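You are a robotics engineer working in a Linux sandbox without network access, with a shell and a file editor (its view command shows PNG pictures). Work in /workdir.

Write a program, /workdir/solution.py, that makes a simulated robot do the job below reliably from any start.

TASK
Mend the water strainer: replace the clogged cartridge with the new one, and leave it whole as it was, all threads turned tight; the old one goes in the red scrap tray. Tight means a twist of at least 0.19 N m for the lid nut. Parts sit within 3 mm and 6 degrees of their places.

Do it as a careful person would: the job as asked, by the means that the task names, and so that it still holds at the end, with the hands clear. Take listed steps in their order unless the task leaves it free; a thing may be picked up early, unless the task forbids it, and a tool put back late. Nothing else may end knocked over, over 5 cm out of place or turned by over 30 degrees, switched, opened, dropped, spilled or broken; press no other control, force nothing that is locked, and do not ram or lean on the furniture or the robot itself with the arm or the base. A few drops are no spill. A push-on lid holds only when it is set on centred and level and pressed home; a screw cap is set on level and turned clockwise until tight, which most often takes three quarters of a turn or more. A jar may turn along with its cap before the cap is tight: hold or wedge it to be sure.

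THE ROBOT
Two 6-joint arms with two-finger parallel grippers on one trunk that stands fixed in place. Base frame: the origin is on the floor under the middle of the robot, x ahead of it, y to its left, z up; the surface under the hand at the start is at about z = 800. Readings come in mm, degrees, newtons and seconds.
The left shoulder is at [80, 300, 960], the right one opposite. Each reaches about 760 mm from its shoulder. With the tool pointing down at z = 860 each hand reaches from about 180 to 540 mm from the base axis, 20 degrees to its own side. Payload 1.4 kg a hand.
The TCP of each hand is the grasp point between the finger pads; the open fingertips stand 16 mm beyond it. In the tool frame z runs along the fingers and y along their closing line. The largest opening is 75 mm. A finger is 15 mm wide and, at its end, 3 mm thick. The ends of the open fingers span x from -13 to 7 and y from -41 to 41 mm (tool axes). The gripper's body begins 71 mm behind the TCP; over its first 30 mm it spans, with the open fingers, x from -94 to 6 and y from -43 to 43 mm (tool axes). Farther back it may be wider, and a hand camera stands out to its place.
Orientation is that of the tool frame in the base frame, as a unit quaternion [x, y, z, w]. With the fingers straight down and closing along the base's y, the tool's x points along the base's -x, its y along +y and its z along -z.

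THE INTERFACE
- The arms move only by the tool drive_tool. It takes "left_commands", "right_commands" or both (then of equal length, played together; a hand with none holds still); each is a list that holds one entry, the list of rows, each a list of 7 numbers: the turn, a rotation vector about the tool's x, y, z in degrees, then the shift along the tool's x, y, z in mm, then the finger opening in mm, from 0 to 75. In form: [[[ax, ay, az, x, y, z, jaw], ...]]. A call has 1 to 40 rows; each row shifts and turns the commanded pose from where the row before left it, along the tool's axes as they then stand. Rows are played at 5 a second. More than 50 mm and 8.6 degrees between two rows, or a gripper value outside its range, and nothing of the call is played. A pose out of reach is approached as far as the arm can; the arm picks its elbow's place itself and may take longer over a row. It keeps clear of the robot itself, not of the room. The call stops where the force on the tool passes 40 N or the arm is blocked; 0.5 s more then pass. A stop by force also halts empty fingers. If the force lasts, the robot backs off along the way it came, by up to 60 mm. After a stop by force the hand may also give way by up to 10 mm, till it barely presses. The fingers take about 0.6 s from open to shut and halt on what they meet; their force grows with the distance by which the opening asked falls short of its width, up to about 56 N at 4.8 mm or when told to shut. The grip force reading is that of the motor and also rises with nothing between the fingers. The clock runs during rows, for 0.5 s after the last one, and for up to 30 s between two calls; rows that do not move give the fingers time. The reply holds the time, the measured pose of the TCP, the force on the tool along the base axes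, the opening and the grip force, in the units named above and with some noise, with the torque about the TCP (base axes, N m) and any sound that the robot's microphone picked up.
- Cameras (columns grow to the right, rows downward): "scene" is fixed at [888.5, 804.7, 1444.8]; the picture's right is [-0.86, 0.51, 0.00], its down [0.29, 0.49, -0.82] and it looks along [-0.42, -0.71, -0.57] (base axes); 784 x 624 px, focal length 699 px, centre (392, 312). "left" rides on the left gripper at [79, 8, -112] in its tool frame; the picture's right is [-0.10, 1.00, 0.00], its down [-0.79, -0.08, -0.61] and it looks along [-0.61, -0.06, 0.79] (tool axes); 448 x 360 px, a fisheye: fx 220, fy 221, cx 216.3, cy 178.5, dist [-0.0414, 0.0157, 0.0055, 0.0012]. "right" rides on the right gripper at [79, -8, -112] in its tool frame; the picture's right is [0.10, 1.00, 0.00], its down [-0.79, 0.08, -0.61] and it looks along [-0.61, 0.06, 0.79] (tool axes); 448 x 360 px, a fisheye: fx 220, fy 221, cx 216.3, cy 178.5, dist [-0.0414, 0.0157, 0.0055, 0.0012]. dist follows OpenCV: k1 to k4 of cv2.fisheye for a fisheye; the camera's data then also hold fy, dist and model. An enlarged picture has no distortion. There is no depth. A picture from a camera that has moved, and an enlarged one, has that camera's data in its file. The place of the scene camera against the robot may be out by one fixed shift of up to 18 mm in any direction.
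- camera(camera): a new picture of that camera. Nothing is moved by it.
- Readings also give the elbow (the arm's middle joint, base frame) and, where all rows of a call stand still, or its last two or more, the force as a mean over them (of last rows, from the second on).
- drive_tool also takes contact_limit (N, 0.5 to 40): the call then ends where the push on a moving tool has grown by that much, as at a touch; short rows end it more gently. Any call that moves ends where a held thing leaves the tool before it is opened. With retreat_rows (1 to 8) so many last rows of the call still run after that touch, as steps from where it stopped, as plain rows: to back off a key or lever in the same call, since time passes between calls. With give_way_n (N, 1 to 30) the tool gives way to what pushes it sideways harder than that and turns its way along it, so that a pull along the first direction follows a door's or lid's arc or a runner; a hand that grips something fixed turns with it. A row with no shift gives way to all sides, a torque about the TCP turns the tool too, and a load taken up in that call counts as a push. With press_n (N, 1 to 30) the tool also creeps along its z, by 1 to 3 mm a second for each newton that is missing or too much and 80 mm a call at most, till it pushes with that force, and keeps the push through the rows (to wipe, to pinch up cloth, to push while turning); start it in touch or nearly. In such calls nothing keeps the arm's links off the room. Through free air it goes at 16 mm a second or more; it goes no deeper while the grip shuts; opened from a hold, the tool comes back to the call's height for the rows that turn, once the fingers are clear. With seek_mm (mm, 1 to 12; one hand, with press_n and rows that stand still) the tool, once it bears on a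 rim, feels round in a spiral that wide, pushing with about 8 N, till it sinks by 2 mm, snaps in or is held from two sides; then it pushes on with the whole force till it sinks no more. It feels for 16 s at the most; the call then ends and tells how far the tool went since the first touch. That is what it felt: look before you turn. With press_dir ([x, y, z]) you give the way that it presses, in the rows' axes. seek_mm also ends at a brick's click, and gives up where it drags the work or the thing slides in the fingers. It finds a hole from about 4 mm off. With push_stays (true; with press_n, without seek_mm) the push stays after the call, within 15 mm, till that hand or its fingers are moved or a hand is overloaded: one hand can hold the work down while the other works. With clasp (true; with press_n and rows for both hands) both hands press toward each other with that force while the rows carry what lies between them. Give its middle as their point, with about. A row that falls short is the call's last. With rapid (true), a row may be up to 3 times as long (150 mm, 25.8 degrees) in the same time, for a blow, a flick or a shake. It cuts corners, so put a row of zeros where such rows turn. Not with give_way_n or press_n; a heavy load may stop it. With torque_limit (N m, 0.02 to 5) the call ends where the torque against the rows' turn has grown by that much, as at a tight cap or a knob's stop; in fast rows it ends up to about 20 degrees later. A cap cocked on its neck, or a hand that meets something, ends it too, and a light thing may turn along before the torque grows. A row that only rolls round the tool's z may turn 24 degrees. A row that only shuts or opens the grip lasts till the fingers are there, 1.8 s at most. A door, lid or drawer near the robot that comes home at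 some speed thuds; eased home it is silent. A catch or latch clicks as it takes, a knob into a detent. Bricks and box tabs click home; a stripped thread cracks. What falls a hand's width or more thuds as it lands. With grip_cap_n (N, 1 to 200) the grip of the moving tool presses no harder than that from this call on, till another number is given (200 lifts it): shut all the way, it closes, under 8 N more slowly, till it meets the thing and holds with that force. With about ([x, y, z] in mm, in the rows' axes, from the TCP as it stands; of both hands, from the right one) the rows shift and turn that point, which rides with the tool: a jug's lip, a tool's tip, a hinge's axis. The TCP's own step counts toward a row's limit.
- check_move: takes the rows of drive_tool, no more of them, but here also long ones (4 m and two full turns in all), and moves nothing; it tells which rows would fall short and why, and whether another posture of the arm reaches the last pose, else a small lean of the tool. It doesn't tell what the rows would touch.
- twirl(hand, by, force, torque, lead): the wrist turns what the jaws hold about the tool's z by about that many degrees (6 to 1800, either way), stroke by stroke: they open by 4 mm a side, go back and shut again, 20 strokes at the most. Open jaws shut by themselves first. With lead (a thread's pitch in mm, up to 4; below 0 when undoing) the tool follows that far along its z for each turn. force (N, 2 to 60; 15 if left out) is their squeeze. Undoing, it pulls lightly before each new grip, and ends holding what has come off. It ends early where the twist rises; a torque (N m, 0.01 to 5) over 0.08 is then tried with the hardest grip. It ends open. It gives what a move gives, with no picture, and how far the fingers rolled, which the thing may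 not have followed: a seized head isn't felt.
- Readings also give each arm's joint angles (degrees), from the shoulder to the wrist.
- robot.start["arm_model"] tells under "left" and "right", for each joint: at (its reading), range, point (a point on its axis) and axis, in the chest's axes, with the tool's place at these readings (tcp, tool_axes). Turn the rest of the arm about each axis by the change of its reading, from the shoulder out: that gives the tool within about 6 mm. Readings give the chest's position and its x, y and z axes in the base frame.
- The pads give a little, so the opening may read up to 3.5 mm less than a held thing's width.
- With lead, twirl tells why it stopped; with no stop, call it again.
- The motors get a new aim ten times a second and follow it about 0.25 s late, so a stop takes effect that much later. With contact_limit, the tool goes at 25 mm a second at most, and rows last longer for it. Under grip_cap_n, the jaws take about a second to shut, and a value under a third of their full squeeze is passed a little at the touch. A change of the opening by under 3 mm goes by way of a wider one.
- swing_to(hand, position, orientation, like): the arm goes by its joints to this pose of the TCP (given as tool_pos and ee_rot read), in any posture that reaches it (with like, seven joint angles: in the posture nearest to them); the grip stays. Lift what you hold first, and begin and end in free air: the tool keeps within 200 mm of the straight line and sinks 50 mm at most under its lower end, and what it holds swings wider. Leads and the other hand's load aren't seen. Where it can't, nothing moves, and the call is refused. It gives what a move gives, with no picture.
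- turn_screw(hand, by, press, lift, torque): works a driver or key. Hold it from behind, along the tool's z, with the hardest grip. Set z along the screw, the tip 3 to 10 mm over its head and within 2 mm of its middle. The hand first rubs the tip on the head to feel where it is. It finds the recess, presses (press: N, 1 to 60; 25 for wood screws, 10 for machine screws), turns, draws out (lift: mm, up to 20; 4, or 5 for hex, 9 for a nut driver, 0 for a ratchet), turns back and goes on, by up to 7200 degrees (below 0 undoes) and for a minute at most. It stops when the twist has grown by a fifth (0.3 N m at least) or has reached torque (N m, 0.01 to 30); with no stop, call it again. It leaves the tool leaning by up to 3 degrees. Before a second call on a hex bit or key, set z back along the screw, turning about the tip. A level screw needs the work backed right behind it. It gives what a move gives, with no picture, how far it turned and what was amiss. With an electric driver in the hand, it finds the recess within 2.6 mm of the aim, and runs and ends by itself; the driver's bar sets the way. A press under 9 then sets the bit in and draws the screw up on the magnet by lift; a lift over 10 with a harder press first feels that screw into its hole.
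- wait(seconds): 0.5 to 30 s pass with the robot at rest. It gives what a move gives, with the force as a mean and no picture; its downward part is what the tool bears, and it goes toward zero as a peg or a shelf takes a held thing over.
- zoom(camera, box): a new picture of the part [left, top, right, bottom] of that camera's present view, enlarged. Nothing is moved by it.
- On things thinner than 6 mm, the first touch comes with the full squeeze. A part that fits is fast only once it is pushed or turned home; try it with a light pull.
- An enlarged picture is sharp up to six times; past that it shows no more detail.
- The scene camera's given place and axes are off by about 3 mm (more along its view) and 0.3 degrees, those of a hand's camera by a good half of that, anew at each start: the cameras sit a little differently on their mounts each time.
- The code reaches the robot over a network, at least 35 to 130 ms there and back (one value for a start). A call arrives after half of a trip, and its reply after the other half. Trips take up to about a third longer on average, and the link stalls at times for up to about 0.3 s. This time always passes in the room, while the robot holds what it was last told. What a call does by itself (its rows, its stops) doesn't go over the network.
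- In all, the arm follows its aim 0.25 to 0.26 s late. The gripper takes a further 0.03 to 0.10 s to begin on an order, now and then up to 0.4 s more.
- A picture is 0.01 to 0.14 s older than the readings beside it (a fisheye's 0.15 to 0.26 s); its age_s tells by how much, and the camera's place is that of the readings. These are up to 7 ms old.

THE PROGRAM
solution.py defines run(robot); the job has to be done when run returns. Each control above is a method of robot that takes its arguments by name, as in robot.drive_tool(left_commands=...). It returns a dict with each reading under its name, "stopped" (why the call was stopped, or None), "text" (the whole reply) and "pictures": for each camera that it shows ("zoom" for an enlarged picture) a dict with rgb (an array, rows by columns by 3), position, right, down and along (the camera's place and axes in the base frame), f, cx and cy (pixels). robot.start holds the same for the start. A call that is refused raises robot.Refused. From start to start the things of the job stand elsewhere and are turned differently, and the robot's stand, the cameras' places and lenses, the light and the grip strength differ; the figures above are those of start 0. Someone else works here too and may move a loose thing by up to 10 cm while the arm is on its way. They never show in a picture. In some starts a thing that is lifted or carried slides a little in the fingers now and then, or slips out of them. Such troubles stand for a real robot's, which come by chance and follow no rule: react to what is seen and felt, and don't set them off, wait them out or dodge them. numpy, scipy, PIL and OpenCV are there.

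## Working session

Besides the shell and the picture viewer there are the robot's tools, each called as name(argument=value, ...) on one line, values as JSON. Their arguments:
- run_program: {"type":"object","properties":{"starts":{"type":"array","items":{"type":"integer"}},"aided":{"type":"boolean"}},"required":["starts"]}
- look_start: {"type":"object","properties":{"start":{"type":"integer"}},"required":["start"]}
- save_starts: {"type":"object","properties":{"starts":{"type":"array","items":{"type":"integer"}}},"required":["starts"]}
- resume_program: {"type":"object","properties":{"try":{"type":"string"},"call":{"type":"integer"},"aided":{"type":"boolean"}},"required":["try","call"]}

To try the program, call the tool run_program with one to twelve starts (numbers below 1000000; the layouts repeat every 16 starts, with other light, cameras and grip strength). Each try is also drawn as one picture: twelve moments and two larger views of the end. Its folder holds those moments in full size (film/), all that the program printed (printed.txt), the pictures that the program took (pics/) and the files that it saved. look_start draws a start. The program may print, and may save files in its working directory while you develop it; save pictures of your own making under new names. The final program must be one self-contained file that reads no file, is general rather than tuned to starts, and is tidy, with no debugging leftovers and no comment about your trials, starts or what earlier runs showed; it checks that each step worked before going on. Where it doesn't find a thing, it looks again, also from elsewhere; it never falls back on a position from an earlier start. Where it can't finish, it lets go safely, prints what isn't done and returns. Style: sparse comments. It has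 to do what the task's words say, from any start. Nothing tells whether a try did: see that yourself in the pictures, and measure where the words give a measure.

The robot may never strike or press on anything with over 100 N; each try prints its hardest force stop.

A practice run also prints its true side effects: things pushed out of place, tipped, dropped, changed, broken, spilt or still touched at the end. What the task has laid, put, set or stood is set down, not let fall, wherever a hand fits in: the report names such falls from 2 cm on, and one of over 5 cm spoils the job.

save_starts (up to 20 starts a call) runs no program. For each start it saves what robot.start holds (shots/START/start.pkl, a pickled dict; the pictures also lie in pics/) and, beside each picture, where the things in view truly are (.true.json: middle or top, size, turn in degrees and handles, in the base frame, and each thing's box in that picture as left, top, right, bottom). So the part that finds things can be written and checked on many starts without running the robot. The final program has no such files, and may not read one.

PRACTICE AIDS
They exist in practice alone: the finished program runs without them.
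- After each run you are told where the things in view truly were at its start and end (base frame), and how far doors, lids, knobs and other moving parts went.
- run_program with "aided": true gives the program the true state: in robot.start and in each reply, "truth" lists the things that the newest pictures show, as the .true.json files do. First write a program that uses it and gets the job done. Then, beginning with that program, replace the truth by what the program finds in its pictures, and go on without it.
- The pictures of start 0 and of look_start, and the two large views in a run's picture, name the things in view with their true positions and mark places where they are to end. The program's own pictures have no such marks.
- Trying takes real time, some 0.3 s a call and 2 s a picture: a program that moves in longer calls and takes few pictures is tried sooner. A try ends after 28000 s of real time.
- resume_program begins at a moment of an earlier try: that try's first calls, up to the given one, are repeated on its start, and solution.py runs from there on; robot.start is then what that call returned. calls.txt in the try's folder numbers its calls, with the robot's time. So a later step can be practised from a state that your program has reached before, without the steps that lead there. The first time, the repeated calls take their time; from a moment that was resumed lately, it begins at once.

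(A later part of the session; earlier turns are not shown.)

run_program(starts=[124,200,201,202,203,204,205,206,207,208,209,210], aided=true)

```text
start 124: the program ran to its end; ended at 754 s after 482 calls; force stops 0; side effects: none; picture: runs/029_start124/film.png
truly, at the start (base frame, mm): strainer body middle [470.0, 17.0, 830.0], turned -124.0 degrees; new cartridge middle [477.0, -264.0, 825.0], turned -174.0 degrees; strainer lid middle [470.0, 17.0, 854.0], turned -124.0 degrees; lid nut middle [501.0, 63.0, 858.0], turned -124.0 degrees; lid nut middle [438.0, -29.0, 858.0], turned -124.0 degrees; red scrap tray top [399.0, 200.0, 804.0], turned -95.0 degrees; yellow sample pin middle [548.0, 257.0, 831.0], turned -90.0 degrees; white sample pin middle [540.0, 234.0, 831.0], turned -90.0 degrees; green sample pin middle [570.0, 329.0, 831.0], turned -90.0 degrees; green sample pin middle [572.0, 257.0, 831.0], turned -90.0 degrees; red sample puck middle [560.0, 240.0, 812.0], turned -90.0 degrees; silver sample puck middle [570.0, 350.0, 812.0], turned -90.0 degrees; red sample pin middle [560.0, 219.0, 831.0], turned -90.0 degrees; yellow sample pin middle [590.0, 344.0, 831.0], turned -90.0 degrees; blue sample pin middle [580.0, 234.0, 831.0], turned -90.0 degrees; spares board middle [334.0, -199.0, 810.0], turned -92.0 degrees
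truly, at the end (base frame, mm): strainer body middle [470.0, 17.0, 830.0], turned -124.0 degrees; new cartridge middle [470.0, 16.0, 833.0], turned -147.0 degrees; strainer lid middle [469.0, 17.0, 854.0], turned -124.0 degrees; lid nut middle [501.0, 63.0, 858.0], turned -74.0 degrees; lid nut middle [438.0, -29.0, 858.0], turned 178.0 degrees; clogged cartridge middle [394.0, 190.0, 829.0], turned -97.0 degrees; red scrap tray top [399.0, 200.0, 804.0], turned -95.0 degrees; spares board middle [334.0, -199.0, 810.0], turned -92.0 degrees; strainer leaflet middle [351.0, 498.0, 933.0], turned -94.0 degrees; scrap tray middle [399.0, 200.0, 815.0], turned -95.0 degrees; x-ray lamp middle [514.0, -500.0, 885.0], turned -90.0 degrees; left shutter lamp middle [552.0, -423.0, 885.0], turned -90.0 degrees; right shutter lamp middle [499.0, -576.0, 885.0], turned -90.0 degrees; white sample pin middle [540.0, 234.0, 831.0], turned -90.0 degrees; yellow sample pin middle [548.0, 257.0, 831.0], turned -90.0 degrees; tool head middle [555.0, -204.0, 825.0], turned 147.0 degrees
truly, parts that move: right shutter button slides from 0 (shut) to 3 (open) mm: -0 at the start, -0 to -0 on the way, -0 at the end; left shutter button slides from 0 (shut) to 3 (open) mm: -0 at the start, -0 to -0 on the way, -0 at the end; scan button slides from 0 (shut) to 3 (open) mm: -0 at the start, -0 to -0 on the way, -0 at the end; left mirror knob turns from -150 (shut) to 150 (open) degrees: 0 at the start, 0 to 0 on the way, 0 at the end; x-ray off button slides from 0 (shut) to 3 (open) mm: -0 at the start, -0 to -0 on the way, -0 at the end; voltage dial turns from 0 (shut) to 270 (open) degrees: 270 at the start, 270 to 270 on the way, 270 at the end
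A nut is down on the lid, tight at 0.39 N m.
A nut is down on the lid, tight at 0.35 N m.
The strainer is mended.

start 200: the program ran to its end; ended at 755 s after 486 calls; force stops 0; side effects: none; picture: runs/029_start200/film.png
truly, at the start (base frame, mm): strainer body middle [435.0, 1.0, 830.0], turned -74.0 degrees; new cartridge middle [296.0, 61.0, 825.0], turned 32.0 degrees; strainer lid middle [435.0, 1.0, 854.0], turned -74.0 degrees; lid nut middle [419.0, 54.0, 858.0], turned -74.0 degrees; lid nut middle [450.0, -53.0, 858.0], turned -74.0 degrees; red scrap tray top [344.0, 181.0, 804.0], turned -89.0 degrees; spares board middle [355.0, -254.0, 810.0], turned -81.0 degrees; left shutter lamp middle [552.0, -423.0, 885.0], turned -90.0 degrees; tool head middle [555.0, -204.0, 825.0], turned 147.0 degrees; scrap tray middle [344.0, 181.0, 815.0], turned -89.0 degrees; x-ray lamp middle [514.0, -500.0, 885.0], turned -90.0 degrees; right shutter lamp middle [499.0, -576.0, 885.0], turned -90.0 degrees; left mirror knob middle [640.0, -437.0, 1039.0], turned to 0.0 degrees (shut -150.0, open 150.0); white sample pin middle [540.0, 234.0, 831.0], turned -90.0 degrees; yellow sample pin middle [548.0, 257.0, 831.0], turned -90.0 degrees; red sample pin middle [560.0, 219.0, 831.0], turned -90.0 degrees
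truly, at the end (base frame, mm): strainer body middle [435.0, 1.0, 830.0], turned -74.0 degrees; strainer lid middle [435.0, 1.0, 854.0], turned -74.0 degrees; lid nut middle [419.0, 54.0, 858.0], turned -96.0 degrees; lid nut middle [450.0, -53.0, 858.0], turned -141.0 degrees; clogged cartridge middle [341.0, 169.0, 829.0], turned -48.0 degrees; red scrap tray top [344.0, 181.0, 804.0], turned -89.0 degrees; spares board middle [355.0, -254.0, 810.0], turned -81.0 degrees; scrap tray middle [344.0, 181.0, 815.0], turned -89.0 degrees; strainer leaflet middle [376.0, 496.0, 933.0], turned -88.0 degrees; x-ray lamp middle [514.0, -500.0, 885.0], turned -90.0 degrees; left shutter lamp middle [552.0, -423.0, 885.0], turned -90.0 degrees; white sample pin middle [540.0, 234.0, 831.0], turned -90.0 degrees; right shutter lamp middle [499.0, -576.0, 885.0], turned -90.0 degrees; yellow sample pin middle [548.0, 257.0, 831.0], turned -90.0 degrees; red sample pin middle [560.0, 219.0, 831.0], turned -90.0 degrees; green sample pin middle [570.0, 329.0, 831.0], turned -90.0 degrees
truly, parts that move: left mirror knob turns from -150 (shut) to 150 (open) degrees: 0 at the start, 0 to 0 on the way, 0 at the end; right shutter button slides from 0 (shut) to 3 (open) mm: -0 at the start, -0 to -0 on the way, -0 at the end; left shutter button slides from 0 (shut) to 3 (open) mm: -0 at the start, -0 to -0 on the way, -0 at the end; scan button slides from 0 (shut) to 3 (open) mm: -0 at the start, -0 to -0 on the way, -0 at the end; voltage dial turns from 0 (shut) to 270 (open) degrees: 270 at the start, 270 to 270 on the way, 270 at the end
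A nut is down on the lid, tight at 0.38 N m.
A nut is down on the lid, tight at 0.34 N m.
The strainer is mended.

start 201: the program ran to its end; ended at 958 s after 929 calls; force stops 0; side effects: none; picture: runs/029_start201/film.png
truly, at the start (base frame, mm): strainer body middle [361.0, 25.0, 830.0], turned -29.0 degrees; new cartridge middle [479.0, -139.0, 825.0], turned 15.0 degrees; strainer lid middle [361.0, 25.0, 854.0], turned -29.0 degrees; lid nut middle [312.0, 52.0, 858.0], turned -29.0 degrees; lid nut middle [410.0, -2.0, 858.0], turned -29.0 degrees; red scrap tray top [411.0, 198.0, 804.0], turned -88.0 degrees; spares board middle [328.0, -168.0, 810.0], turned -90.0 degrees; scrap tray middle [411.0, 198.0, 815.0], turned -88.0 degrees; tool head middle [555.0, -204.0, 825.0], turned 147.0 degrees; white sample pin middle [540.0, 233.0, 831.0], turned -90.0 degrees; red sample pin middle [560.0, 219.0, 831.0], turned -90.0 degrees; yellow sample pin middle [548.0, 257.0, 831.0], turned -90.0 degrees; red sample puck middle [560.0, 240.0, 812.0], turned -90.0 degrees; blue sample pin middle [580.0, 233.0, 831.0], turned -90.0 degrees; green sample pin middle [572.0, 257.0, 831.0], turned -90.0 degrees; strainer leaflet middle [358.0, 495.0, 933.0], turned -88.0 degrees
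truly, at the end (base frame, mm): strainer body middle [361.0, 25.0, 830.0], turned -29.0 degrees; strainer lid middle [360.0, 25.0, 854.0], turned -29.0 degrees; lid nut middle [312.0, 52.0, 858.0], turned -114.0 degrees; lid nut middle [270.0, -28.0, 810.0], turned -39.0 degrees; clogged cartridge middle [410.0, 186.0, 829.0], turned 5.0 degrees; red scrap tray top [411.0, 198.0, 804.0], turned -88.0 degrees; spares board middle [328.0, -168.0, 810.0], turned -90.0 degrees; strainer leaflet middle [358.0, 495.0, 933.0], turned -88.0 degrees; scrap tray middle [411.0, 198.0, 815.0], turned -88.0 degrees; x-ray lamp middle [513.0, -500.0, 885.0], turned -90.0 degrees; left shutter lamp middle [552.0, -423.0, 885.0], turned -90.0 degrees; right shutter lamp middle [499.0, -576.0, 885.0], turned -90.0 degrees; white sample pin middle [540.0, 233.0, 831.0], turned -90.0 degrees; yellow sample pin middle [548.0, 257.0, 831.0], turned -90.0 degrees; red sample pin middle [560.0, 219.0, 831.0], turned -90.0 degrees; green sample pin middle [570.0, 329.0, 831.0], turned -90.0 degrees
truly, parts that move: right shutter button slides from 0 (shut) to 3 (open) mm: -0 at the start, -0 to -0 on the way, -0 at the end; left shutter button slides from 0 (shut) to 3 (open) mm: -0 at the start, -0 to -0 on the way, -0 at the end; scan button slides from 0 (shut) to 3 (open) mm: -0 at the start, -0 to -0 on the way, -0 at the end; left mirror knob turns from -150 (shut) to 150 (open) degrees: 0 at the start, 0 to 0 on the way, 0 at the end; voltage dial turns from 0 (shut) to 270 (open) degrees: 270 at the start, 270 to 270 on the way, 270 at the end
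A nut is down on the lid, tight at 0.36 N m.
Stopped: a nut is not to be seen. Not done: screw on the first nut.

start 202: the program ran to its end; ended at 707 s after 423 calls; force stops 0; side effects: none; picture: runs/029_start202/film.png
truly, at the start (base frame, mm): strainer body middle [460.0, 116.0, 830.0], turned -103.0 degrees; new cartridge middle [478.0, -31.0, 825.0], turned -51.0 degrees; strainer lid middle [460.0, 116.0, 854.0], turned -103.0 degrees; lid nut middle [472.0, 171.0, 858.0], turned -103.0 degrees; lid nut middle [447.0, 62.0, 858.0], turned -103.0 degrees; red scrap tray top [389.0, 300.0, 804.0], turned -93.0 degrees; x-ray lamp middle [514.0, -400.0, 885.0], turned -90.0 degrees; left shutter lamp middle [552.0, -323.0, 885.0], turned -90.0 degrees; spares board middle [409.0, -156.0, 810.0], turned -89.0 degrees; right shutter lamp middle [499.0, -476.0, 885.0], turned -90.0 degrees; scrap tray middle [389.0, 300.0, 815.0], turned -93.0 degrees; left mirror knob middle [640.0, -337.0, 1039.0], turned to 0.0 degrees (shut -150.0, open 150.0); tool head middle [555.0, -104.0, 825.0], turned 147.0 degrees; white sample pin middle [540.0, 334.0, 831.0], turned -90.0 degrees; yellow sample pin middle [548.0, 357.0, 831.0], turned -90.0 degrees; red sample pin middle [560.0, 319.0, 831.0], turned -90.0 degrees
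truly, at the end (base frame, mm): strainer body middle [459.0, 116.0, 830.0], turned -103.0 degrees; new cartridge middle [459.0, 116.0, 833.0], turned -38.0 degrees; strainer lid middle [459.0, 117.0, 854.0], turned -103.0 degrees; lid nut middle [472.0, 171.0, 858.0], turned -96.0 degrees; lid nut middle [446.0, 62.0, 858.0], turned -144.0 degrees; clogged cartridge middle [383.0, 292.0, 829.0], turned -78.0 degrees; red scrap tray top [389.0, 300.0, 804.0], turned -93.0 degrees; scrap tray middle [389.0, 300.0, 815.0], turned -93.0 degrees; x-ray lamp middle [514.0, -400.0, 885.0], turned -90.0 degrees; right shutter lamp middle [499.0, -476.0, 885.0], turned -90.0 degrees; spares board middle [409.0, -156.0, 810.0], turned -89.0 degrees; left shutter lamp middle [552.0, -323.0, 885.0], turned -90.0 degrees; white sample pin middle [540.0, 334.0, 831.0], turned -90.0 degrees; strainer leaflet middle [363.0, 619.0, 933.0], turned -87.0 degrees; yellow sample pin middle [548.0, 357.0, 831.0], turned -90.0 degrees; red sample pin middle [560.0, 319.0, 831.0], turned -90.0 degrees
truly, parts that move: left mirror knob turns from -150 (shut) to 150 (open) degrees: 0 at the start, 0 to 0 on the way, 0 at the end; scan button slides from 0 (shut) to 3 (open) mm: -0 at the start, -0 to -0 on the way, -0 at the end; right shutter button slides from 0 (shut) to 3 (open) mm: -0 at the start, -0 to -0 on the way, -0 at the end; left shutter button slides from 0 (shut) to 3 (open) mm: -0 at the start, -0 to -0 on the way, -0 at the end; x-ray off button slides from 0 (shut) to 3 (open) mm: -0 at the start, -0 to -0 on the way, -0 at the end; voltage dial turns from 0 (shut) to 270 (open) degrees: 270 at the start, 270 to 270 on the way, 270 at the end
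A nut is down on the lid, tight at 0.35 N m.
A nut is down on the lid, tight at 0.36 N m.
The strainer is mended.

start 203: the program ran to its end; ended at 714 s after 437 calls; force stops 0; side effects: none; picture: runs/029_start203/film.png
truly, at the start (base frame, mm): strainer body middle [402.0, 49.0, 830.0], turned -47.0 degrees; new cartridge middle [529.0, 4.0, 825.0], turned -101.0 degrees; strainer lid middle [402.0, 49.0, 854.0], turned -47.0 degrees; lid nut middle [364.0, 90.0, 858.0], turned -47.0 degrees; lid nut middle [441.0, 8.0, 858.0], turned -47.0 degrees; red scrap tray top [392.0, 242.0, 804.0], turned -106.0 degrees; spares board middle [395.0, -216.0, 810.0], turned -94.0 degrees; left shutter lamp middle [602.0, -373.0, 885.0], turned -90.0 degrees; x-ray lamp middle [564.0, -450.0, 885.0], turned -90.0 degrees; scrap tray middle [392.0, 242.0, 815.0], turned -106.0 degrees; right shutter lamp middle [549.0, -526.0, 885.0], turned -90.0 degrees; tool head middle [605.0, -154.0, 825.0], turned 147.0 degrees; left mirror knob middle [690.0, -387.0, 1039.0], turned to 0.0 degrees (shut -150.0, open 150.0); white sample pin middle [590.0, 284.0, 831.0], turned -90.0 degrees; strainer leaflet middle [394.0, 547.0, 933.0], turned -92.0 degrees; yellow sample pin middle [598.0, 307.0, 831.0], turned -90.0 degrees
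truly, at the end (base frame, mm): strainer body middle [402.0, 49.0, 830.0], turned -47.0 degrees; strainer lid middle [402.0, 50.0, 854.0], turned -47.0 degrees; lid nut middle [364.0, 90.0, 858.0], turned -57.0 degrees; lid nut middle [441.0, 8.0, 858.0], turned -73.0 degrees; clogged cartridge middle [393.0, 229.0, 829.0], turned -17.0 degrees; red scrap tray top [392.0, 242.0, 804.0], turned -106.0 degrees; scrap tray middle [392.0, 242.0, 815.0], turned -106.0 degrees; spares board middle [395.0, -216.0, 810.0], turned -94.0 degrees; strainer leaflet middle [394.0, 547.0, 933.0], turned -92.0 degrees; x-ray lamp middle [564.0, -450.0, 885.0], turned -90.0 degrees; left shutter lamp middle [602.0, -373.0, 885.0], turned -90.0 degrees; right shutter lamp middle [549.0, -526.0, 885.0], turned -90.0 degrees; white sample pin middle [590.0, 284.0, 831.0], turned -90.0 degrees; yellow sample pin middle [598.0, 307.0, 831.0], turned -90.0 degrees; red sample pin middle [610.0, 269.0, 831.0], turned -90.0 degrees; red sample puck middle [610.0, 290.0, 812.0], turned -90.0 degrees
truly, parts that move: left mirror knob turns from -150 (shut) to 150 (open) degrees: 0 at the start, 0 to 0 on the way, 0 at the end; right shutter button slides from 0 (shut) to 3 (open) mm: -0 at the start, -0 to -0 on the way, -0 at the end; scan button slides from 0 (shut) to 3 (open) mm: -0 at the start, -0 to -0 on the way, -0 at the end; left shutter button slides from 0 (shut) to 3 (open) mm: -0 at the start, -0 to -0 on the way, -0 at the end; x-ray off button slides from 0 (shut) to 3 (open) mm: -0 at the start, -0 to -0 on the way, -0 at the end
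A nut is down on the lid, tight at 0.35 N m.
A nut is down on the lid, tight at 0.34 N m.
The strainer is mended.

start 204: the program ran to its end; ended at 784 s after 514 calls; force stops 0; side effects: none; picture: runs/029_start204/film.png
truly, at the start (base frame, mm): strainer body middle [470.0, 17.0, 830.0], turned -124.0 degrees; new cartridge middle [477.0, -264.0, 825.0], turned -174.0 degrees; strainer lid middle [470.0, 17.0, 854.0], turned -124.0 degrees; lid nut middle [501.0, 63.0, 858.0], turned -124.0 degrees; lid nut middle [438.0, -29.0, 858.0], turned -124.0 degrees; red scrap tray top [399.0, 200.0, 804.0], turned -95.0 degrees; spares board middle [334.0, -199.0, 810.0], turned -92.0 degrees; scrap tray middle [399.0, 200.0, 815.0], turned -95.0 degrees; left shutter lamp middle [552.0, -423.0, 885.0], turned -90.0 degrees; x-ray lamp middle [514.0, -500.0, 885.0], turned -90.0 degrees; tool head middle [555.0, -204.0, 825.0], turned 147.0 degrees; right shutter lamp middle [499.0, -576.0, 885.0], turned -90.0 degrees; left mirror knob middle [640.0, -437.0, 1039.0], turned to 0.0 degrees (shut -150.0, open 150.0); white sample pin middle [540.0, 234.0, 831.0], turned -90.0 degrees; red sample pin middle [560.0, 219.0, 831.0], turned -90.0 degrees; yellow sample pin middle [548.0, 257.0, 831.0], turned -90.0 degrees
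truly, at the end (base frame, mm): strainer body middle [470.0, 17.0, 830.0], turned -124.0 degrees; new cartridge middle [469.0, 17.0, 833.0], turned -140.0 degrees; strainer lid middle [469.0, 17.0, 854.0], turned -124.0 degrees; lid nut middle [501.0, 64.0, 858.0], turned -75.0 degrees; lid nut middle [438.0, -29.0, 858.0], turned -160.0 degrees; clogged cartridge middle [400.0, 188.0, 829.0], turned -97.0 degrees; red scrap tray top [399.0, 200.0, 804.0], turned -95.0 degrees; spares board middle [334.0, -199.0, 810.0], turned -92.0 degrees; strainer leaflet middle [351.0, 498.0, 933.0], turned -94.0 degrees; scrap tray middle [399.0, 200.0, 815.0], turned -95.0 degrees; left shutter lamp middle [552.0, -423.0, 885.0], turned -90.0 degrees; x-ray lamp middle [514.0, -500.0, 885.0], turned -90.0 degrees; right shutter lamp middle [499.0, -576.0, 885.0], turned -90.0 degrees; white sample pin middle [540.0, 234.0, 831.0], turned -90.0 degrees; yellow sample pin middle [548.0, 257.0, 831.0], turned -90.0 degrees; tool head middle [555.0, -204.0, 825.0], turned 147.0 degrees
truly, parts that move: left mirror knob turns from -150 (shut) to 150 (open) degrees: 0 at the start, 0 to 0 on the way, 0 at the end; right shutter button slides from 0 (shut) to 3 (open) mm: -0 at the start, -0 to -0 on the way, -0 at the end; left shutter button slides from 0 (shut) to 3 (open) mm: -0 at the start, -0 to -0 on the way, -0 at the end; scan button slides from 0 (shut) to 3 (open) mm: -0 at the start, -0 to -0 on the way, -0 at the end; x-ray off button slides from 0 (shut) to 3 (open) mm: -0 at the start, -0 to -0 on the way, -0 at the end
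A nut is down on the lid, tight at 0.43 N m.
A nut is down on the lid, tight at 0.36 N m.
The strainer is mended.

start 205: the program ran to its end; ended at 706 s after 443 calls; force stops 0; side effects: none; picture: runs/029_start205/film.png
truly, at the start (base frame, mm): strainer body middle [472.0, 77.0, 830.0], turned -120.0 degrees; new cartridge middle [392.0, -111.0, 831.0], turned -97.0 degrees; strainer lid middle [472.0, 77.0, 854.0], turned -120.0 degrees; lid nut middle [500.0, 126.0, 858.0], turned -120.0 degrees; lid nut middle [444.0, 29.0, 858.0], turned -120.0 degrees; red scrap tray top [369.0, 265.0, 804.0], turned -104.0 degrees; spares board middle [340.0, -165.0, 810.0], turned -97.0 degrees; left shutter lamp middle [552.0, -373.0, 885.0], turned -90.0 degrees; x-ray lamp middle [514.0, -450.0, 885.0], turned -90.0 degrees; scrap tray middle [369.0, 265.0, 815.0], turned -104.0 degrees; right shutter lamp middle [499.0, -526.0, 885.0], turned -90.0 degrees; tool head middle [555.0, -154.0, 825.0], turned 147.0 degrees; left mirror knob middle [640.0, -387.0, 1039.0], turned to 0.0 degrees (shut -150.0, open 150.0); white sample pin middle [540.0, 284.0, 831.0], turned -90.0 degrees; yellow sample pin middle [548.0, 307.0, 831.0], turned -90.0 degrees; red sample pin middle [560.0, 269.0, 831.0], turned -90.0 degrees
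truly, at the end (base frame, mm): strainer body middle [472.0, 77.0, 830.0], turned -120.0 degrees; new cartridge middle [471.0, 77.0, 833.0], turned -75.0 degrees; strainer lid middle [471.0, 78.0, 854.0], turned -120.0 degrees; lid nut middle [500.0, 126.0, 858.0], turned -130.0 degrees; lid nut middle [444.0, 29.0, 858.0], turned -159.0 degrees; clogged cartridge middle [363.0, 254.0, 829.0], turned -95.0 degrees; red scrap tray top [369.0, 265.0, 804.0], turned -104.0 degrees; scrap tray middle [369.0, 265.0, 815.0], turned -104.0 degrees; spares board middle [340.0, -165.0, 810.0], turned -97.0 degrees; x-ray lamp middle [514.0, -450.0, 885.0], turned -90.0 degrees; left shutter lamp middle [552.0, -373.0, 885.0], turned -90.0 degrees; strainer leaflet middle [344.0, 570.0, 933.0], turned -91.0 degrees; right shutter lamp middle [499.0, -526.0, 885.0], turned -90.0 degrees; white sample pin middle [540.0, 284.0, 831.0], turned -90.0 degrees; yellow sample pin middle [548.0, 307.0, 831.0], turned -90.0 degrees; red sample pin middle [560.0, 269.0, 831.0], turned -90.0 degrees
truly, parts that move: left mirror knob turns from -150 (shut) to 150 (open) degrees: 0 at the start, 0 to 0 on the way, 0 at the end; right shutter button slides from 0 (shut) to 3 (open) mm: -0 at the start, -0 to -0 on the way, -0 at the end; scan button slides from 0 (shut) to 3 (open) mm: -0 at the start, -0 to -0 on the way, -0 at the end; left shutter button slides from 0 (shut) to 3 (open) mm: -0 at the start, -0 to -0 on the way, -0 at the end; x-ray off button slides from 0 (shut) to 3 (open) mm: -0 at the start, -0 to -0 on the way, -0 at the end; voltage dial turns from 0 (shut) to 270 (open) degrees: 270 at the start, 270 to 270 on the way, 270 at the end
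A nut is down on the lid, tight at 0.35 N m.
A nut is down on the lid, tight at 0.35 N m.
The strainer is mended.

start 206: the program ran to its end; ended at 694 s after 421 calls; force stops 0; side effects: none; picture: runs/029_start206/film.png
truly, at the start (base frame, mm): strainer body middle [375.0, 6.0, 830.0], turned -107.0 degrees; new cartridge middle [464.0, 20.0, 825.0], turned 3.0 degrees; strainer lid middle [375.0, 6.0, 854.0], turned -107.0 degrees; lid nut middle [392.0, 60.0, 858.0], turned -107.0 degrees; lid nut middle [359.0, -47.0, 858.0], turned -107.0 degrees; red scrap tray top [341.0, 218.0, 804.0], turned -91.0 degrees; scrap tray middle [341.0, 218.0, 815.0], turned -91.0 degrees; spares board middle [383.0, -274.0, 810.0], turned -103.0 degrees; white sample pin middle [540.0, 233.0, 831.0], turned -90.0 degrees; yellow sample pin middle [548.0, 257.0, 831.0], turned -90.0 degrees; red sample pin middle [560.0, 219.0, 831.0], turned -90.0 degrees; tool head middle [555.0, -204.0, 825.0], turned 147.0 degrees; red sample puck middle [560.0, 240.0, 812.0], turned -90.0 degrees; green sample pin middle [572.0, 257.0, 831.0], turned -90.0 degrees; blue sample pin middle [580.0, 233.0, 831.0], turned -90.0 degrees; strainer leaflet middle [371.0, 512.0, 933.0], turned -91.0 degrees
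truly, at the end (base frame, mm): strainer body middle [375.0, 6.0, 830.0], turned -107.0 degrees; new cartridge middle [375.0, 7.0, 833.0], turned -5.0 degrees; strainer lid middle [375.0, 7.0, 854.0], turned -107.0 degrees; lid nut middle [392.0, 60.0, 858.0], turned -87.0 degrees; lid nut middle [359.0, -47.0, 858.0], turned -149.0 degrees; clogged cartridge middle [333.0, 209.0, 829.0], turned -72.0 degrees; red scrap tray top [341.0, 218.0, 804.0], turned -91.0 degrees; spares board middle [383.0, -274.0, 810.0], turned -103.0 degrees; scrap tray middle [341.0, 218.0, 815.0], turned -91.0 degrees; strainer leaflet middle [371.0, 512.0, 933.0], turned -91.0 degrees; left shutter lamp middle [552.0, -423.0, 885.0], turned -90.0 degrees; x-ray lamp middle [513.0, -500.0, 885.0], turned -90.0 degrees; right shutter lamp middle [499.0, -576.0, 885.0], turned -90.0 degrees; white sample pin middle [540.0, 233.0, 831.0], turned -90.0 degrees; yellow sample pin middle [548.0, 257.0, 831.0], turned -90.0 degrees; tool head middle [555.0, -204.0, 825.0], turned 147.0 degrees
truly, parts that move: right shutter button slides from 0 (shut) to 3 (open) mm: -0 at the start, -0 to -0 on the way, -0 at the end; scan button slides from 0 (shut) to 3 (open) mm: -0 at the start, -0 to -0 on the way, -0 at the end; left shutter button slides from 0 (shut) to 3 (open) mm: -0 at the start, -0 to -0 on the way, -0 at the end; voltage dial turns from 0 (shut) to 270 (open) degrees: 270 at the start, 270 to 270 on the way, 270 at the end; left mirror knob turns from -150 (shut) to 150 (open) degrees: 0 at the start, 0 to 0 on the way, 0 at the end
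A nut is down on the lid, tight at 0.37 N m.
A nut is down on the lid, tight at 0.35 N m.
The strainer is mended.

start 207: the program ran to its end; ended at 673 s after 413 calls; force stops 0; side effects: none; picture: runs/029_start207/film.png
truly, at the start (base frame, mm): strainer body middle [394.0, 101.0, 830.0], turned -65.0 degrees; new cartridge middle [525.0, 29.0, 825.0], turned 172.0 degrees; strainer lid middle [394.0, 101.0, 854.0], turned -65.0 degrees; lid nut middle [371.0, 151.0, 858.0], turned -65.0 degrees; lid nut middle [418.0, 50.0, 858.0], turned -65.0 degrees; red scrap tray top [496.0, 285.0, 804.0], turned -95.0 degrees; spares board middle [423.0, -145.0, 810.0], turned -71.0 degrees; x-ray lamp middle [564.0, -400.0, 885.0], turned -90.0 degrees; left shutter lamp middle [602.0, -323.0, 885.0], turned -90.0 degrees; right shutter lamp middle [549.0, -476.0, 885.0], turned -90.0 degrees; scrap tray middle [496.0, 285.0, 815.0], turned -95.0 degrees; tool head middle [605.0, -104.0, 825.0], turned 147.0 degrees; left mirror knob middle [690.0, -337.0, 1039.0], turned to 0.0 degrees (shut -150.0, open 150.0); strainer leaflet middle [420.0, 594.0, 933.0], turned -89.0 degrees; white sample pin middle [590.0, 334.0, 831.0], turned -90.0 degrees; yellow sample pin middle [598.0, 357.0, 831.0], turned -90.0 degrees
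truly, at the end (base frame, mm): strainer body middle [394.0, 101.0, 830.0], turned -65.0 degrees; new cartridge middle [394.0, 100.0, 833.0], turned 171.0 degrees; strainer lid middle [394.0, 101.0, 854.0], turned -65.0 degrees; lid nut middle [371.0, 151.0, 858.0], turned -118.0 degrees; lid nut middle [418.0, 50.0, 858.0], turned -151.0 degrees; clogged cartridge middle [495.0, 275.0, 829.0], turned -36.0 degrees; red scrap tray top [496.0, 285.0, 804.0], turned -95.0 degrees; spares board middle [423.0, -145.0, 810.0], turned -71.0 degrees; x-ray lamp middle [564.0, -400.0, 885.0], turned -90.0 degrees; scrap tray middle [496.0, 285.0, 815.0], turned -95.0 degrees; right shutter lamp middle [549.0, -476.0, 885.0], turned -90.0 degrees; left shutter lamp middle [602.0, -323.0, 885.0], turned -90.0 degrees; strainer leaflet middle [420.0, 594.0, 933.0], turned -89.0 degrees; white sample pin middle [590.0, 334.0, 831.0], turned -90.0 degrees; yellow sample pin middle [598.0, 357.0, 831.0], turned -90.0 degrees; red sample pin middle [610.0, 319.0, 831.0], turned -90.0 degrees
truly, parts that move: left mirror knob turns from -150 (shut) to 150 (open) degrees: 0 at the start, 0 to 0 on the way, 0 at the end; right shutter button slides from 0 (shut) to 3 (open) mm: -0 at the start, -0 to -0 on the way, -0 at the end; scan button slides from 0 (shut) to 3 (open) mm: -0 at the start, -0 to -0 on the way, -0 at the end; left shutter button slides from 0 (shut) to 3 (open) mm: -0 at the start, -0 to -0 on the way, -0 at the end; voltage dial turns from 0 (shut) to 270 (open) degrees: 270 at the start, 270 to 270 on the way, 270 at the end; cold stream switch turns from 0 (shut) to 90 (open) degrees: 90 at the start, 90 to 90 on the way, 90 at the end
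A nut is down on the lid, tight at 0.36 N m.
A nut is down on the lid, tight at 0.36 N m.
The strainer is mended.

start 208: the program ran to its end; ended at 674 s after 407 calls; force stops 0; side effects: none; picture: runs/029_start208/film.png
truly, at the start (base frame, mm): strainer body middle [378.0, -104.0, 830.0], turned -77.0 degrees; new cartridge middle [478.0, -89.0, 825.0], turned 152.0 degrees; strainer lid middle [378.0, -104.0, 854.0], turned -77.0 degrees; lid nut middle [365.0, -50.0, 858.0], turned -77.0 degrees; lid nut middle [391.0, -159.0, 858.0], turned -77.0 degrees; red scrap tray top [418.0, 113.0, 804.0], turned -89.0 degrees; strainer leaflet middle [383.0, 401.0, 933.0], turned -91.0 degrees; spares board middle [395.0, -372.0, 810.0], turned -101.0 degrees; scrap tray middle [418.0, 113.0, 815.0], turned -89.0 degrees; x-ray lamp middle [514.0, -600.0, 885.0], turned -90.0 degrees; green sample pin middle [570.0, 229.0, 831.0], turned -90.0 degrees; silver sample puck middle [570.0, 250.0, 812.0], turned -90.0 degrees; yellow sample pin middle [548.0, 157.0, 831.0], turned -90.0 degrees; left shutter lamp middle [552.0, -523.0, 885.0], turned -90.0 degrees; white sample pin middle [540.0, 134.0, 831.0], turned -90.0 degrees; right shutter lamp middle [499.0, -676.0, 885.0], turned -90.0 degrees
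truly, at the end (base frame, mm): strainer body middle [378.0, -104.0, 830.0], turned -77.0 degrees; new cartridge middle [377.0, -104.0, 833.0], turned 156.0 degrees; strainer lid middle [378.0, -105.0, 854.0], turned -77.0 degrees; lid nut middle [365.0, -50.0, 858.0], turned -115.0 degrees; lid nut middle [391.0, -159.0, 858.0], turned -145.0 degrees; clogged cartridge middle [416.0, 107.0, 829.0], turned -39.0 degrees; red scrap tray top [418.0, 113.0, 804.0], turned -89.0 degrees; strainer leaflet middle [383.0, 401.0, 933.0], turned -91.0 degrees; spares board middle [395.0, -372.0, 810.0], turned -101.0 degrees; scrap tray middle [418.0, 113.0, 815.0], turned -89.0 degrees; tool head middle [555.0, -304.0, 825.0], turned 147.0 degrees; left shutter lamp middle [552.0, -523.0, 885.0], turned -90.0 degrees; yellow sample pin middle [548.0, 157.0, 831.0], turned -90.0 degrees; green sample pin middle [570.0, 229.0, 831.0], turned -90.0 degrees; white sample pin middle [540.0, 134.0, 831.0], turned -90.0 degrees; x-ray lamp middle [514.0, -600.0, 885.0], turned -90.0 degrees
truly, parts that move: table top drawer slides from 0 (shut) to 340 (open) mm: 0 at the start, 0 to 0 on the way, 0 at the end; right shutter button slides from 0 (shut) to 3 (open) mm: -0 at the start, -0 to -0 on the way, -0 at the end; left shutter button slides from 0 (shut) to 3 (open) mm: -0 at the start, -0 to -0 on the way, -0 at the end; scan button slides from 0 (shut) to 3 (open) mm: -0 at the start, -0 to -0 on the way, -0 at the end
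A nut is down on the lid, tight at 0.34 N m.
A nut is down on the lid, tight at 0.34 N m.
The strainer is mended.

start 209: the program ran to its end; ended at 834 s after 517 calls; force stops 0; side effects: none; picture: runs/029_start209/film.png
truly, at the start (base frame, mm): strainer body middle [436.0, -58.0, 830.0], turned -61.0 degrees; new cartridge middle [543.0, -94.0, 825.0], turned 14.0 degrees; strainer lid middle [436.0, -58.0, 854.0], turned -61.0 degrees; lid nut middle [409.0, -9.0, 858.0], turned -61.0 degrees; lid nut middle [463.0, -108.0, 858.0], turned -61.0 degrees; red scrap tray top [511.0, 146.0, 804.0], turned -94.0 degrees; spares board middle [463.0, -309.0, 810.0], turned -94.0 degrees; scrap tray middle [511.0, 146.0, 815.0], turned -94.0 degrees; strainer leaflet middle [465.0, 450.0, 933.0], turned -85.0 degrees; tool head middle [655.0, -254.0, 825.0], turned 147.0 degrees
truly, at the end (base frame, mm): strainer body middle [436.0, -59.0, 830.0], turned -61.0 degrees; new cartridge middle [436.0, -58.0, 833.0], turned 28.0 degrees; strainer lid middle [435.0, -59.0, 854.0], turned -61.0 degrees; lid nut middle [409.0, -9.0, 858.0], turned -101.0 degrees; lid nut middle [462.0, -108.0, 858.0], turned -58.0 degrees; clogged cartridge middle [509.0, 139.0, 829.0], turned -26.0 degrees; red scrap tray top [511.0, 146.0, 804.0], turned -94.0 degrees; spares board middle [463.0, -309.0, 810.0], turned -94.0 degrees; strainer leaflet middle [465.0, 450.0, 933.0], turned -85.0 degrees; scrap tray middle [511.0, 146.0, 815.0], turned -94.0 degrees; x-ray lamp middle [613.0, -550.0, 885.0], turned -90.0 degrees; left shutter lamp middle [652.0, -473.0, 885.0], turned -90.0 degrees
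truly, parts that move: right shutter button slides from 0 (shut) to 3 (open) mm: -0 at the start, -0 to -0 on the way, -0 at the end; scan button slides from 0 (shut) to 3 (open) mm: -0 at the start, -0 to -0 on the way, -0 at the end; voltage dial turns from 0 (shut) to 270 (open) degrees: 270 at the start, 270 to 270 on the way, 270 at the end; left shutter button slides from 0 (shut) to 3 (open) mm: -0 at the start, -0 to -0 on the way, -0 at the end; x-ray off button slides from 0 (shut) to 3 (open) mm: -0 at the start, -0 to -0 on the way, -0 at the end; table top drawer slides from 0 (shut) to 340 (open) mm: 0 at the start, 0 to 0 on the way, 0 at the end; left mirror knob turns from -150 (shut) to 150 (open) degrees: 0 at the start, 0 to 0 on the way, 0 at the end; cold stream switch turns from 0 (shut) to 90 (open) degrees: 90 at the start, 90 to 90 on the way, 90 at the end
A nut is down on the lid, tight at 0.36 N m.
A nut is down on the lid, tight at 0.38 N m.
The strainer is mended.

start 210: the program ran to its end; ended at 866 s after 585 calls; force stops 0; side effects: none; picture: runs/029_start210/film.png
truly, at the start (base frame, mm): strainer body middle [441.0, -23.0, 830.0], turned -125.0 degrees; new cartridge middle [297.0, 33.0, 825.0], turned 166.0 degrees; strainer lid middle [441.0, -23.0, 854.0], turned -125.0 degrees; lid nut middle [474.0, 23.0, 858.0], turned -125.0 degrees; lid nut middle [409.0, -68.0, 858.0], turned -125.0 degrees; red scrap tray top [405.0, 155.0, 804.0], turned -90.0 degrees; spares board middle [366.0, -258.0, 810.0], turned -73.0 degrees; tool head middle [555.0, -254.0, 825.0], turned 147.0 degrees; left shutter lamp middle [552.0, -473.0, 885.0], turned -90.0 degrees; scrap tray middle [405.0,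 155.0, 815.0], turned -90.0 degrees; x-ray lamp middle [514.0, -550.0, 885.0], turned -90.0 degrees; scan button middle [688.0, -150.0, 863.0], slid to -0.0 (shut 0.0, open 3.0); right shutter lamp middle [499.0, -626.0, 885.0], turned -90.0 degrees; left mirror knob middle [640.0, -487.0, 1039.0], turned to 0.0 degrees (shut -150.0, open 150.0); white sample pin middle [540.0, 184.0, 831.0], turned -90.0 degrees; yellow sample pin middle [548.0, 207.0, 831.0], turned -90.0 degrees
truly, at the end (base frame, mm): strainer body middle [441.0, -23.0, 830.0], turned -125.0 degrees; new cartridge middle [441.0, -23.0, 833.0], turned 133.0 degrees; strainer lid middle [441.0, -23.0, 854.0], turned -125.0 degrees; lid nut middle [474.0, 23.0, 858.0], turned -167.0 degrees; lid nut middle [409.0, -68.0, 858.0], turned -177.0 degrees; clogged cartridge middle [403.0, 147.0, 829.0], turned -97.0 degrees; red scrap tray top [405.0, 155.0, 804.0], turned -90.0 degrees; strainer leaflet middle [365.0, 448.0, 933.0], turned -92.0 degrees; spares board middle [366.0, -258.0, 810.0], turned -73.0 degrees; scrap tray middle [405.0, 155.0, 815.0], turned -90.0 degrees; left shutter lamp middle [552.0, -473.0, 885.0], turned -90.0 degrees; x-ray lamp middle [514.0, -550.0, 885.0], turned -90.0 degrees; white sample pin middle [540.0, 184.0, 831.0], turned -90.0 degrees; yellow sample pin middle [548.0, 207.0, 831.0], turned -90.0 degrees; tool head middle [555.0, -254.0, 825.0], turned 147.0 degrees; green sample pin middle [570.0, 279.0, 831.0], turned -90.0 degrees
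truly, parts that move: scan button slides from 0 (shut) to 3 (open) mm: -0 at the start, -0 to -0 on the way, -0 at the end; left mirror knob turns from -150 (shut) to 150 (open) degrees: 0 at the start, 0 to 0 on the way, 0 at the end; right shutter button slides from 0 (shut) to 3 (open) mm: -0 at the start, -0 to -0 on the way, -0 at the end; left shutter button slides from 0 (shut) to 3 (open) mm: -0 at the start, -0 to -0 on the way, -0 at the end; x-ray off button slides from 0 (shut) to 3 (open) mm: -0 at the start, -0 to -0 on the way, -0 at the end
A nut is down on the lid, tight at 0.39 N m.
A nut is down on the lid, tight at 0.41 N m.
The strainer is mended.
```

```bash
cd /workdir; grep -H "TROUBLE\|LOST\|FOUND\|SOUND\|STOP" runs/029*/out.txt | sed 's/runs.029_start//; s/.out.txt//' | cut -c1-210
```

```text
124:[218|360] FOUND the new cartridge 0 [ 479.4 -213.8  802.1] -0 artridge [498, -205, 825] y-172 t0 | artridge [394, 190, 829] y-97 t0 | lid nut [306, 117, 808] y-150 t0 | lid nut [320, -60, 808] y-136 t0
200:[296|448] TROUBLE Trouble('the lid is not down on the strainer') fit_lid:1789
201:[330|542] STOP stopped in row 9 (right hand): the held thing left the tool; the commanded pose is now the measured one t: 542.0
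201:[330|542] TROUBLE Trouble('a move was stopped') play:693 < drive:707 < move:719 < rise:1016 < pick:1416 < fetch:1422 < screw_on:1669 < <lambda>:978
201:[330|542] LOST a nut [275.3 -24.6 874.6] lid nut [270, -28, 810] y-39 t45 | lid nut [312, 52, 858] y-114 t0 | lid nut [270, -28, 810] y-39 t45
201:[425|598] TROUBLE Trouble('a nut is not to be seen') find:1223 < pick:1395 < fetch:1422 < screw_on:1669 < <lambda>:978
201:[528|670] TROUBLE Trouble('a nut is not to be seen') find:1223 < pick:1395 < fetch:1422 < screw_on:1669 < <lambda>:978
201:[626|738] TROUBLE Trouble('a nut is not to be seen') find:1223 < pick:1395 < fetch:1422 < screw_on:1669 < <lambda>:978
201:[727|812] TROUBLE Trouble('a nut is not to be seen') find:1223 < pick:1395 < fetch:1422 < screw_on:1669 < <lambda>:978
201:[826|882] TROUBLE Trouble('a nut is not to be seen') find:1223 < pick:1395 < fetch:1422 < screw_on:1669 < <lambda>:978
201:[927|953] TROUBLE Trouble('a nut is not to be seen') find:1223 < pick:1395 < fetch:1422 < screw_on:1669 < <lambda>:978
202:[215|365] FOUND the lid 0 [283.   45.9 800.8] -101 iner lid [287, 47, 812] y-101 t0 | lid nut [355, 4, 808] y-135 t0 | lid nut [290, 212, 808] y-125 t0 | lid nut [355, 4, 808] y-135 t0
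203:[260|415] TROUBLE Trouble('the lid is not down on the strainer') fit_lid:1789
204:[203|340] FOUND the tray 0 [392.6 192.2 796.9] -7 rap tray [399, 200, 815] y-95 t0 | ray lamp [514, -500, 885] y-90 t0 | f button [688, 170, 863] y0 t0 | lid nut [303, 118, 808] y-149 t0 | lid nut [331, -47
204:[217|356] FOUND the new cartridge 0 [ 450.7 -275.3  801.8] -0 artridge [477, -264, 825] y-174 t0 | artridge [400, 188, 829] y-97 t0 | lid nut [303, 118, 808] y-149 t0 | lid nut [331, -47, 808] y-135 t0
204:[406|621] STOP stopped in row 9 (right hand): the held thing left the tool; the commanded pose is now the measured one t: 621.1
204:[406|621] TROUBLE Trouble('a move was stopped') play:693 < drive:707 < move:719 < rise:1016 < pick:1416 < fetch:1422 < screw_on:1669 < <lambda>:978
204:[406|621] LOST a nut [314.5 -51.3 866.7] lid nut [331, -44, 808] y-132 t0 | lid nut [501, 64, 858] y-75 t0 | lid nut [331, -44, 808] y-132 t0
205:[199|336] FOUND the tray 0 [373.1 261.1 799.6] -15 ray lamp [514, -450, 885] y-90 t0 | rap tray [369, 265, 815] y-104 t0 | f button [688, 220, 863] y0 t0 | lid nut [300, 175, 808] y-143 t0 | lid nut [339, 2
208:[163|295] TROUBLE Trouble('the strainer is not where it was') sight:1125 < hover:1132 < lift_out:1438 < scrap_old:1756
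209:[73|138] STOP stopped in row 12 (right hand): the held thing left the tool; the commanded pose is now the measured one t: 138.1
209:[73|138] TROUBLE Trouble('a move was stopped') play:693 < drive:707 < move:719 < travel:1031 < park:1522 < take_off_nut:1732 < <lambda>:971
209:[73|138] LOST a nut [357.3  45.6 871.2] lid nut [343, -93, 808] y-9 t180 | lid nut [409, -9, 858] y-61 t0 | lid nut [343, -93, 808] y-9 t180
209:[84|145] FOUND a nut 180 [331.1 -91.3 800.1] -0 lid nut [343, -93, 808] y-9 t180 | lid nut [409, -9, 858] y-61 t0 | lid nut [343, -93, 808] y-9 t180
209:[199|352] FOUND the new cartridge 0 [ 584.3 -120.1  799. ] -0 artridge [598, -116, 825] y14 t0 | artridge [509, 139, 829] y-26 t0 | lid nut [346, 68, 808] y-67 t0 | lid nut [343, -93, 808] y-9 t180
209:[392|632] STOP stopped in row 9 (right hand): the held thing left the tool; the commanded pose is now the measured one t: 632.0
209:[392|632] TROUBLE Trouble('a move was stopped') play:693 < drive:707 < move:719 < rise:1016 < pick:1416 < fetch:1422 < screw_on:1669 < <lambda>:978
209:[392|632] LOST a nut [343.7 -79.3 871. ] lid nut [337, -84, 808] y-14 t180 | lid nut [409, -9, 858] y-101 t0 | lid nut [337, -84, 808] y-14 t180
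209:[428|673] FOUND a nut 0 [ 336.1 -204.3  802.6] -0 lid nut [349, -203, 808] y-43 t0 | lid nut [409, -9, 858] y-101 t0 | lid nut [349, -203, 808] y-43 t0
210:[497|719] FOUND a nut 0 [296.1  55.6 802.9] -0 lid nut [305, 49, 808] y-133 t0 | lid nut [474, 23, 858] y-167 t0 | lid nut [305, 49, 808] y-133 t0
```

```bash
cd /workdir; grep "stroke" runs/029_start124/out.txt | awk -F'[][|]' '$2>270 && $2<400' | tail -16 | cut -c1-150
```

```text
[327|492] stroke 1251 23.5 [ -0.5   1.2 -12.1] [-0.4  1.8  0.7] [ 5. 45.  8.] [501, 63, 861] y118 t0
[335|507] stroke 1062 23.6 [ -0.2   1.3 -13.9] [-1.5  1.8  3.1] [ 7. 49.  6.] [501, 64, 861] y-71 t0
[342|521] stroke 873 23.7 [-0.   2.4 -8.9] [-3.4  4.4  0.2] [ 8. 41.  6.] [501, 63, 860] y98 t0
[349|534] stroke 684 23.4 [ -0.7   1.1 -10.5] [ 2.2 -0.2  0.5] [10. 45.  9.] [501, 64, 860] y-91 t0
[357|550] stroke 496 23.8 [  0.3   0.9 -15.3] [-1.7  1.8  0.2] [ 1. 41.  8.] [501, 64, 860] y79 t1
[362|562] stroke 306 23.1 [ -0.7  -0.1 -15.3] [2.3 1.5 0.6] [-2. 44.  4.] [501, 64, 859] y-110 t0
[370|577] stroke 117 24.0 [ -0.7   1.2 -10.5] [ 5.9 -2.2  0.9] [ 3. 44.  5.] [501, 64, 858] y60 t1
[375|586] stroke 36 23.8 [ -0.8   0.2 -11.1] [-3.8  2.5 -3.2] [-18.  25.   7.] [501, 63, 858] y-22 t0
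[376|587] stroke 26 23.8 [ -1.    0.2 -10.7] [0.9 0.6 0. ] [-10.  21.   6.] [501, 63, 858] y-33 t0
[377|588] stroke 14 23.8 [ -1.8   0.6 -11.1] [2.3 0.2 0.5] [-14.  18.   5.] [501, 63, 858] y-44 t0
[378|589] stroke 3 23.8 [ -1.6   0.6 -10.9] [-6.4  3.3 -0.6] [-10.  17.  14.] [501, 63, 858] y-56 t0
[379|590] stroke -6 23.8 [ -1.7   1.  -10.8] [-0.2  1.9 -0.2] [-5. 27. 26.] [501, 63, 858] y-64 t0
[380|591] stroke -11 23.8 [ -1.8   0.6 -10.6] [-3.   2.   0.3] [-17.  28.  36.] [501, 63, 858] y-69 t0
[381|592] stroke -13 23.4 [ -1.8   0.1 -10.5] [-1.3  1.5  0. ] [-19.  30.  33.] [501, 63, 858] y-71 t0
[382|593] stroke -15 23.4 [ -1.6   0.5 -10.8] [ 1.2 -0.2  0.4] [-8. 27. 45.] [501, 63, 858] y-74 t0
```

```bash
cd /workdir; awk -F'[][|]' '$2>=330 && $2<=430' runs/029_start201/out.txt | grep examine | python3 -c "
import sys,re
for l in sys.stdin:
    p=[float(v) for v in re.findall(r'\[([^\]]*)\]',l)[2].split()]
    if abs(p[0]-270)<35 and abs(p[1]+28)<35: print(l[:125])
"; cat tools.py | head -60; cat sheet.py
```

```text
[336|546]    examine a nut 0 0.36 0.23 0.32 [-12.7  -1.9  -0.1   0.1   0.1   0. ] [262.5 -26.5 799.9] 66 lid nut [270, -28, 8
[338|546]    examine a nut 0 0.35 0.29 0.32 [0.  5.2 0.7 0.1 0.  0. ] [262.5 -27.3 800.7] 0 lid nut [270, -28, 810] y-39 t45 
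[351|552]    examine a nut 0 0.27 0.28 0.24 [-1.2  8.7 -0.1 -0.  -0.1  0. ] [258.8 -26.3 799.9] 0 lid nut [270, -28, 810] y-3
[356|558]    examine a nut 0 0.27 0.23 0.27 [ 1.7 19.2  1.4  0.1 -0.   0. ] [261.7 -28.3 801.4] 0 lid nut [270, -28, 810] y-3
[370|565]    examine a nut 0 0.35 0.19 0.31 [-6.9  5.2 -0.7 -0.  -0.   0. ] [260.6 -27.3 799.3] 0 lid nut [270, -28, 810] y-3
[372|565]    examine a nut 0 0.34 0.26 0.29 [ 8.1 -2.2 -0.5  0.  -0.1 -0. ] [260.6 -27.2 799.5] -0 lid nut [270, -28, 810] y-
[376|571]    examine a nut 180 0.34 0.31 0.40 [-8.1 16.8  1.2  0.  -0.1 -0. ] [261.9 -25.7 801.2] -0 lid nut [270, -28, 810] 
[396|583]    examine a nut 0 0.46 0.47 0.31 [ 6.2 11.1  2.  -0.1 -0.1  0. ] [261.2 -23.9 802. ] 0 lid nut [270, -28, 810] y-3
[398|583]    examine a nut 90 0.20 0.27 0.21 [  1.1   8.9  -0.4   0.1  -0.  -17.4] [251.1 -61.1 799.6] -17 lid nut [270, -28,
[403|588]    examine a nut 0 0.42 0.25 0.32 [ 5.4 -8.   3.2 -0.1 -0.2  0. ] [262.9 -28.  803.2] 0 lid nut [270, -28, 810] y-3
[404|588]    examine a nut 0 0.24 0.24 0.23 [-0.2 -2.  -0.4  0.1 -0.  -0. ] [249.8 -59.5 799.6] -0 lid nut [270, -28, 810] y-
[415|593]    examine a nut 0 0.39 0.34 0.33 [ 5.5 -7.6  2.6  0.1 -0.1  0. ] [263.  -27.6 802.6] -0 lid nut [270, -28, 810] y-
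[420|598]    examine a nut 0 0.44 0.36 0.40 [ 1.9 -8.6  0.7 -0.1  0.1  0. ] [264.4 -28.6 800.7] -0 lid nut [270, -28, 810] y-
import json,pickle,numpy as np,cv2
def truth(i):
    d={}
    for c in ['scene','left','right']:
        for o in json.load(open(f'/workdir/shots/{i}/pics/000_{c}.true.json'))['things']:
            d[json.dumps({a:b for a,b in o.items() if a!='box'})]=o
    return list(d.values())
def start(i): return pickle.load(open(f'/workdir/shots/{i}/start.pkl','rb'))
def save(p,rgb): cv2.imwrite(p,np.ascontiguousarray(rgb[...,::-1]))
def tile(ims,n):
    h=max(i.shape[0] for i in ims);w=max(i.shape[1] for i in ims)
    r=(len(ims)+n-1)//n
    o=np.zeros((r*h,n*w,3),np.uint8)
    for k,i in enumerate(ims):
        if i.ndim==2:i=np.dstack([i]*3)
        o[k//n*h:k//n*h+i.shape[0],k%n*w:k%n*w+i.shape[1]]=i
    return o
import glob
def load(run,pat):
    import lib
    out=[]
    for f in sorted(sum([glob.glob(rundir(run)+'/dbg/'+p+'.pkl') for p in pat.split(',')],[])):
        d,Ts,tr=pickle.load(open(f,'rb'))
        v=lib.View(dict(rgb=d['rgb'],position=d['eye'],right=d['axes'][0],down=d['axes'][1],along=d['axes'][2],f=d['f'][0],fy=d['f'][1],cx=d['centre'][0],cy=d['centre'][1],dist=d['dist']))
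        v.mask=d['mask']; v.name=f.split('/')[-1][4:-4]; v.Ts=Ts; v.truth=tr; v.extra=d; out.append(v)
    return out
def rect(v,T,r,px=400,grid=1):
    import lib
    g=(np.mgrid[0:px,0:px].transpose(1,2,0)[...,::-1]+.5)/px*2*r-r
    u=(v.project(lib.carry(T,np.dstack([g,np.zeros((px,px))])))-.5).astype(np.float32)
    im=cv2.remap(v.rgb,u[...,0],u[...,1],cv2.INTER_CUBIC)
    for k in np.arange(-int(r/grid),int(r/grid)+1)*grid:
        c=int((k+r)/2/r*px); L=8 if round(k/grid)%5==0 else 3
        cv2.line(im,(c,px//2-L),(c,px//2+L),(0,255,255),1); cv2.line(im,(px//2-L,c),(px//2+L,c),(0,255,255),1)
    return im
def draw(v,*fits,tag=''):
    im=v.rgb.copy()
    for f in fits:
        for u,h in zip(f.u,f.hits):
            if np.abs(u).max()<3000: cv2.circle(im,(int(u[0]*16-8),int(u[1]*16-8)),9,(0,255,0) if h>.4 else (255,0,0),-1,cv2.LINE_AA,4)
    cv2.putText(im,tag+' '+' '.join('%.2f'%f.score for f in fits),(5,18),0,.6,(255,255,0),2)
    return im
def notes(run):
    import pickle,glob
    f=open(rundir(run)+'/notes.pkl','rb'); out=[]
    while 1:
        try: out.append(pickle.load(f))
        except EOFError: return out

def rundir(run):
    if run.startswith('/'): return run
    return sorted(glob.glob('/workdir/runs/'+run.rstrip('/')+'*'),key=len)[0]
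import sys,glob,cv2
from tools import *
# sheet.py run pattern size cols [slice]
d=sys.argv[1]
if d=='last': d=sorted(glob.glob('/workdir/runs/*'))[-1]
elif not d.startswith('/'): d=rundir(d)
f=sorted(sum([glob.glob(d+'/'+(p if '/' in p else 'dbg/'+p+'.jpg')) for p in sys.argv[2].split(',')],[]))
if len(sys.argv)>5: f=eval('f['+sys.argv[5]+']')
s=int(sys.argv[3]);ims=[cv2.imread(x)[...,::-1] for x in f]
save('/workdir/v/a.png',tile([cv2.resize(i,(s,s*i.shape[0]//i.shape[1]),interpolation=cv2.INTER_AREA) for i in ims],int(sys.argv[4])));print(len(f))
```

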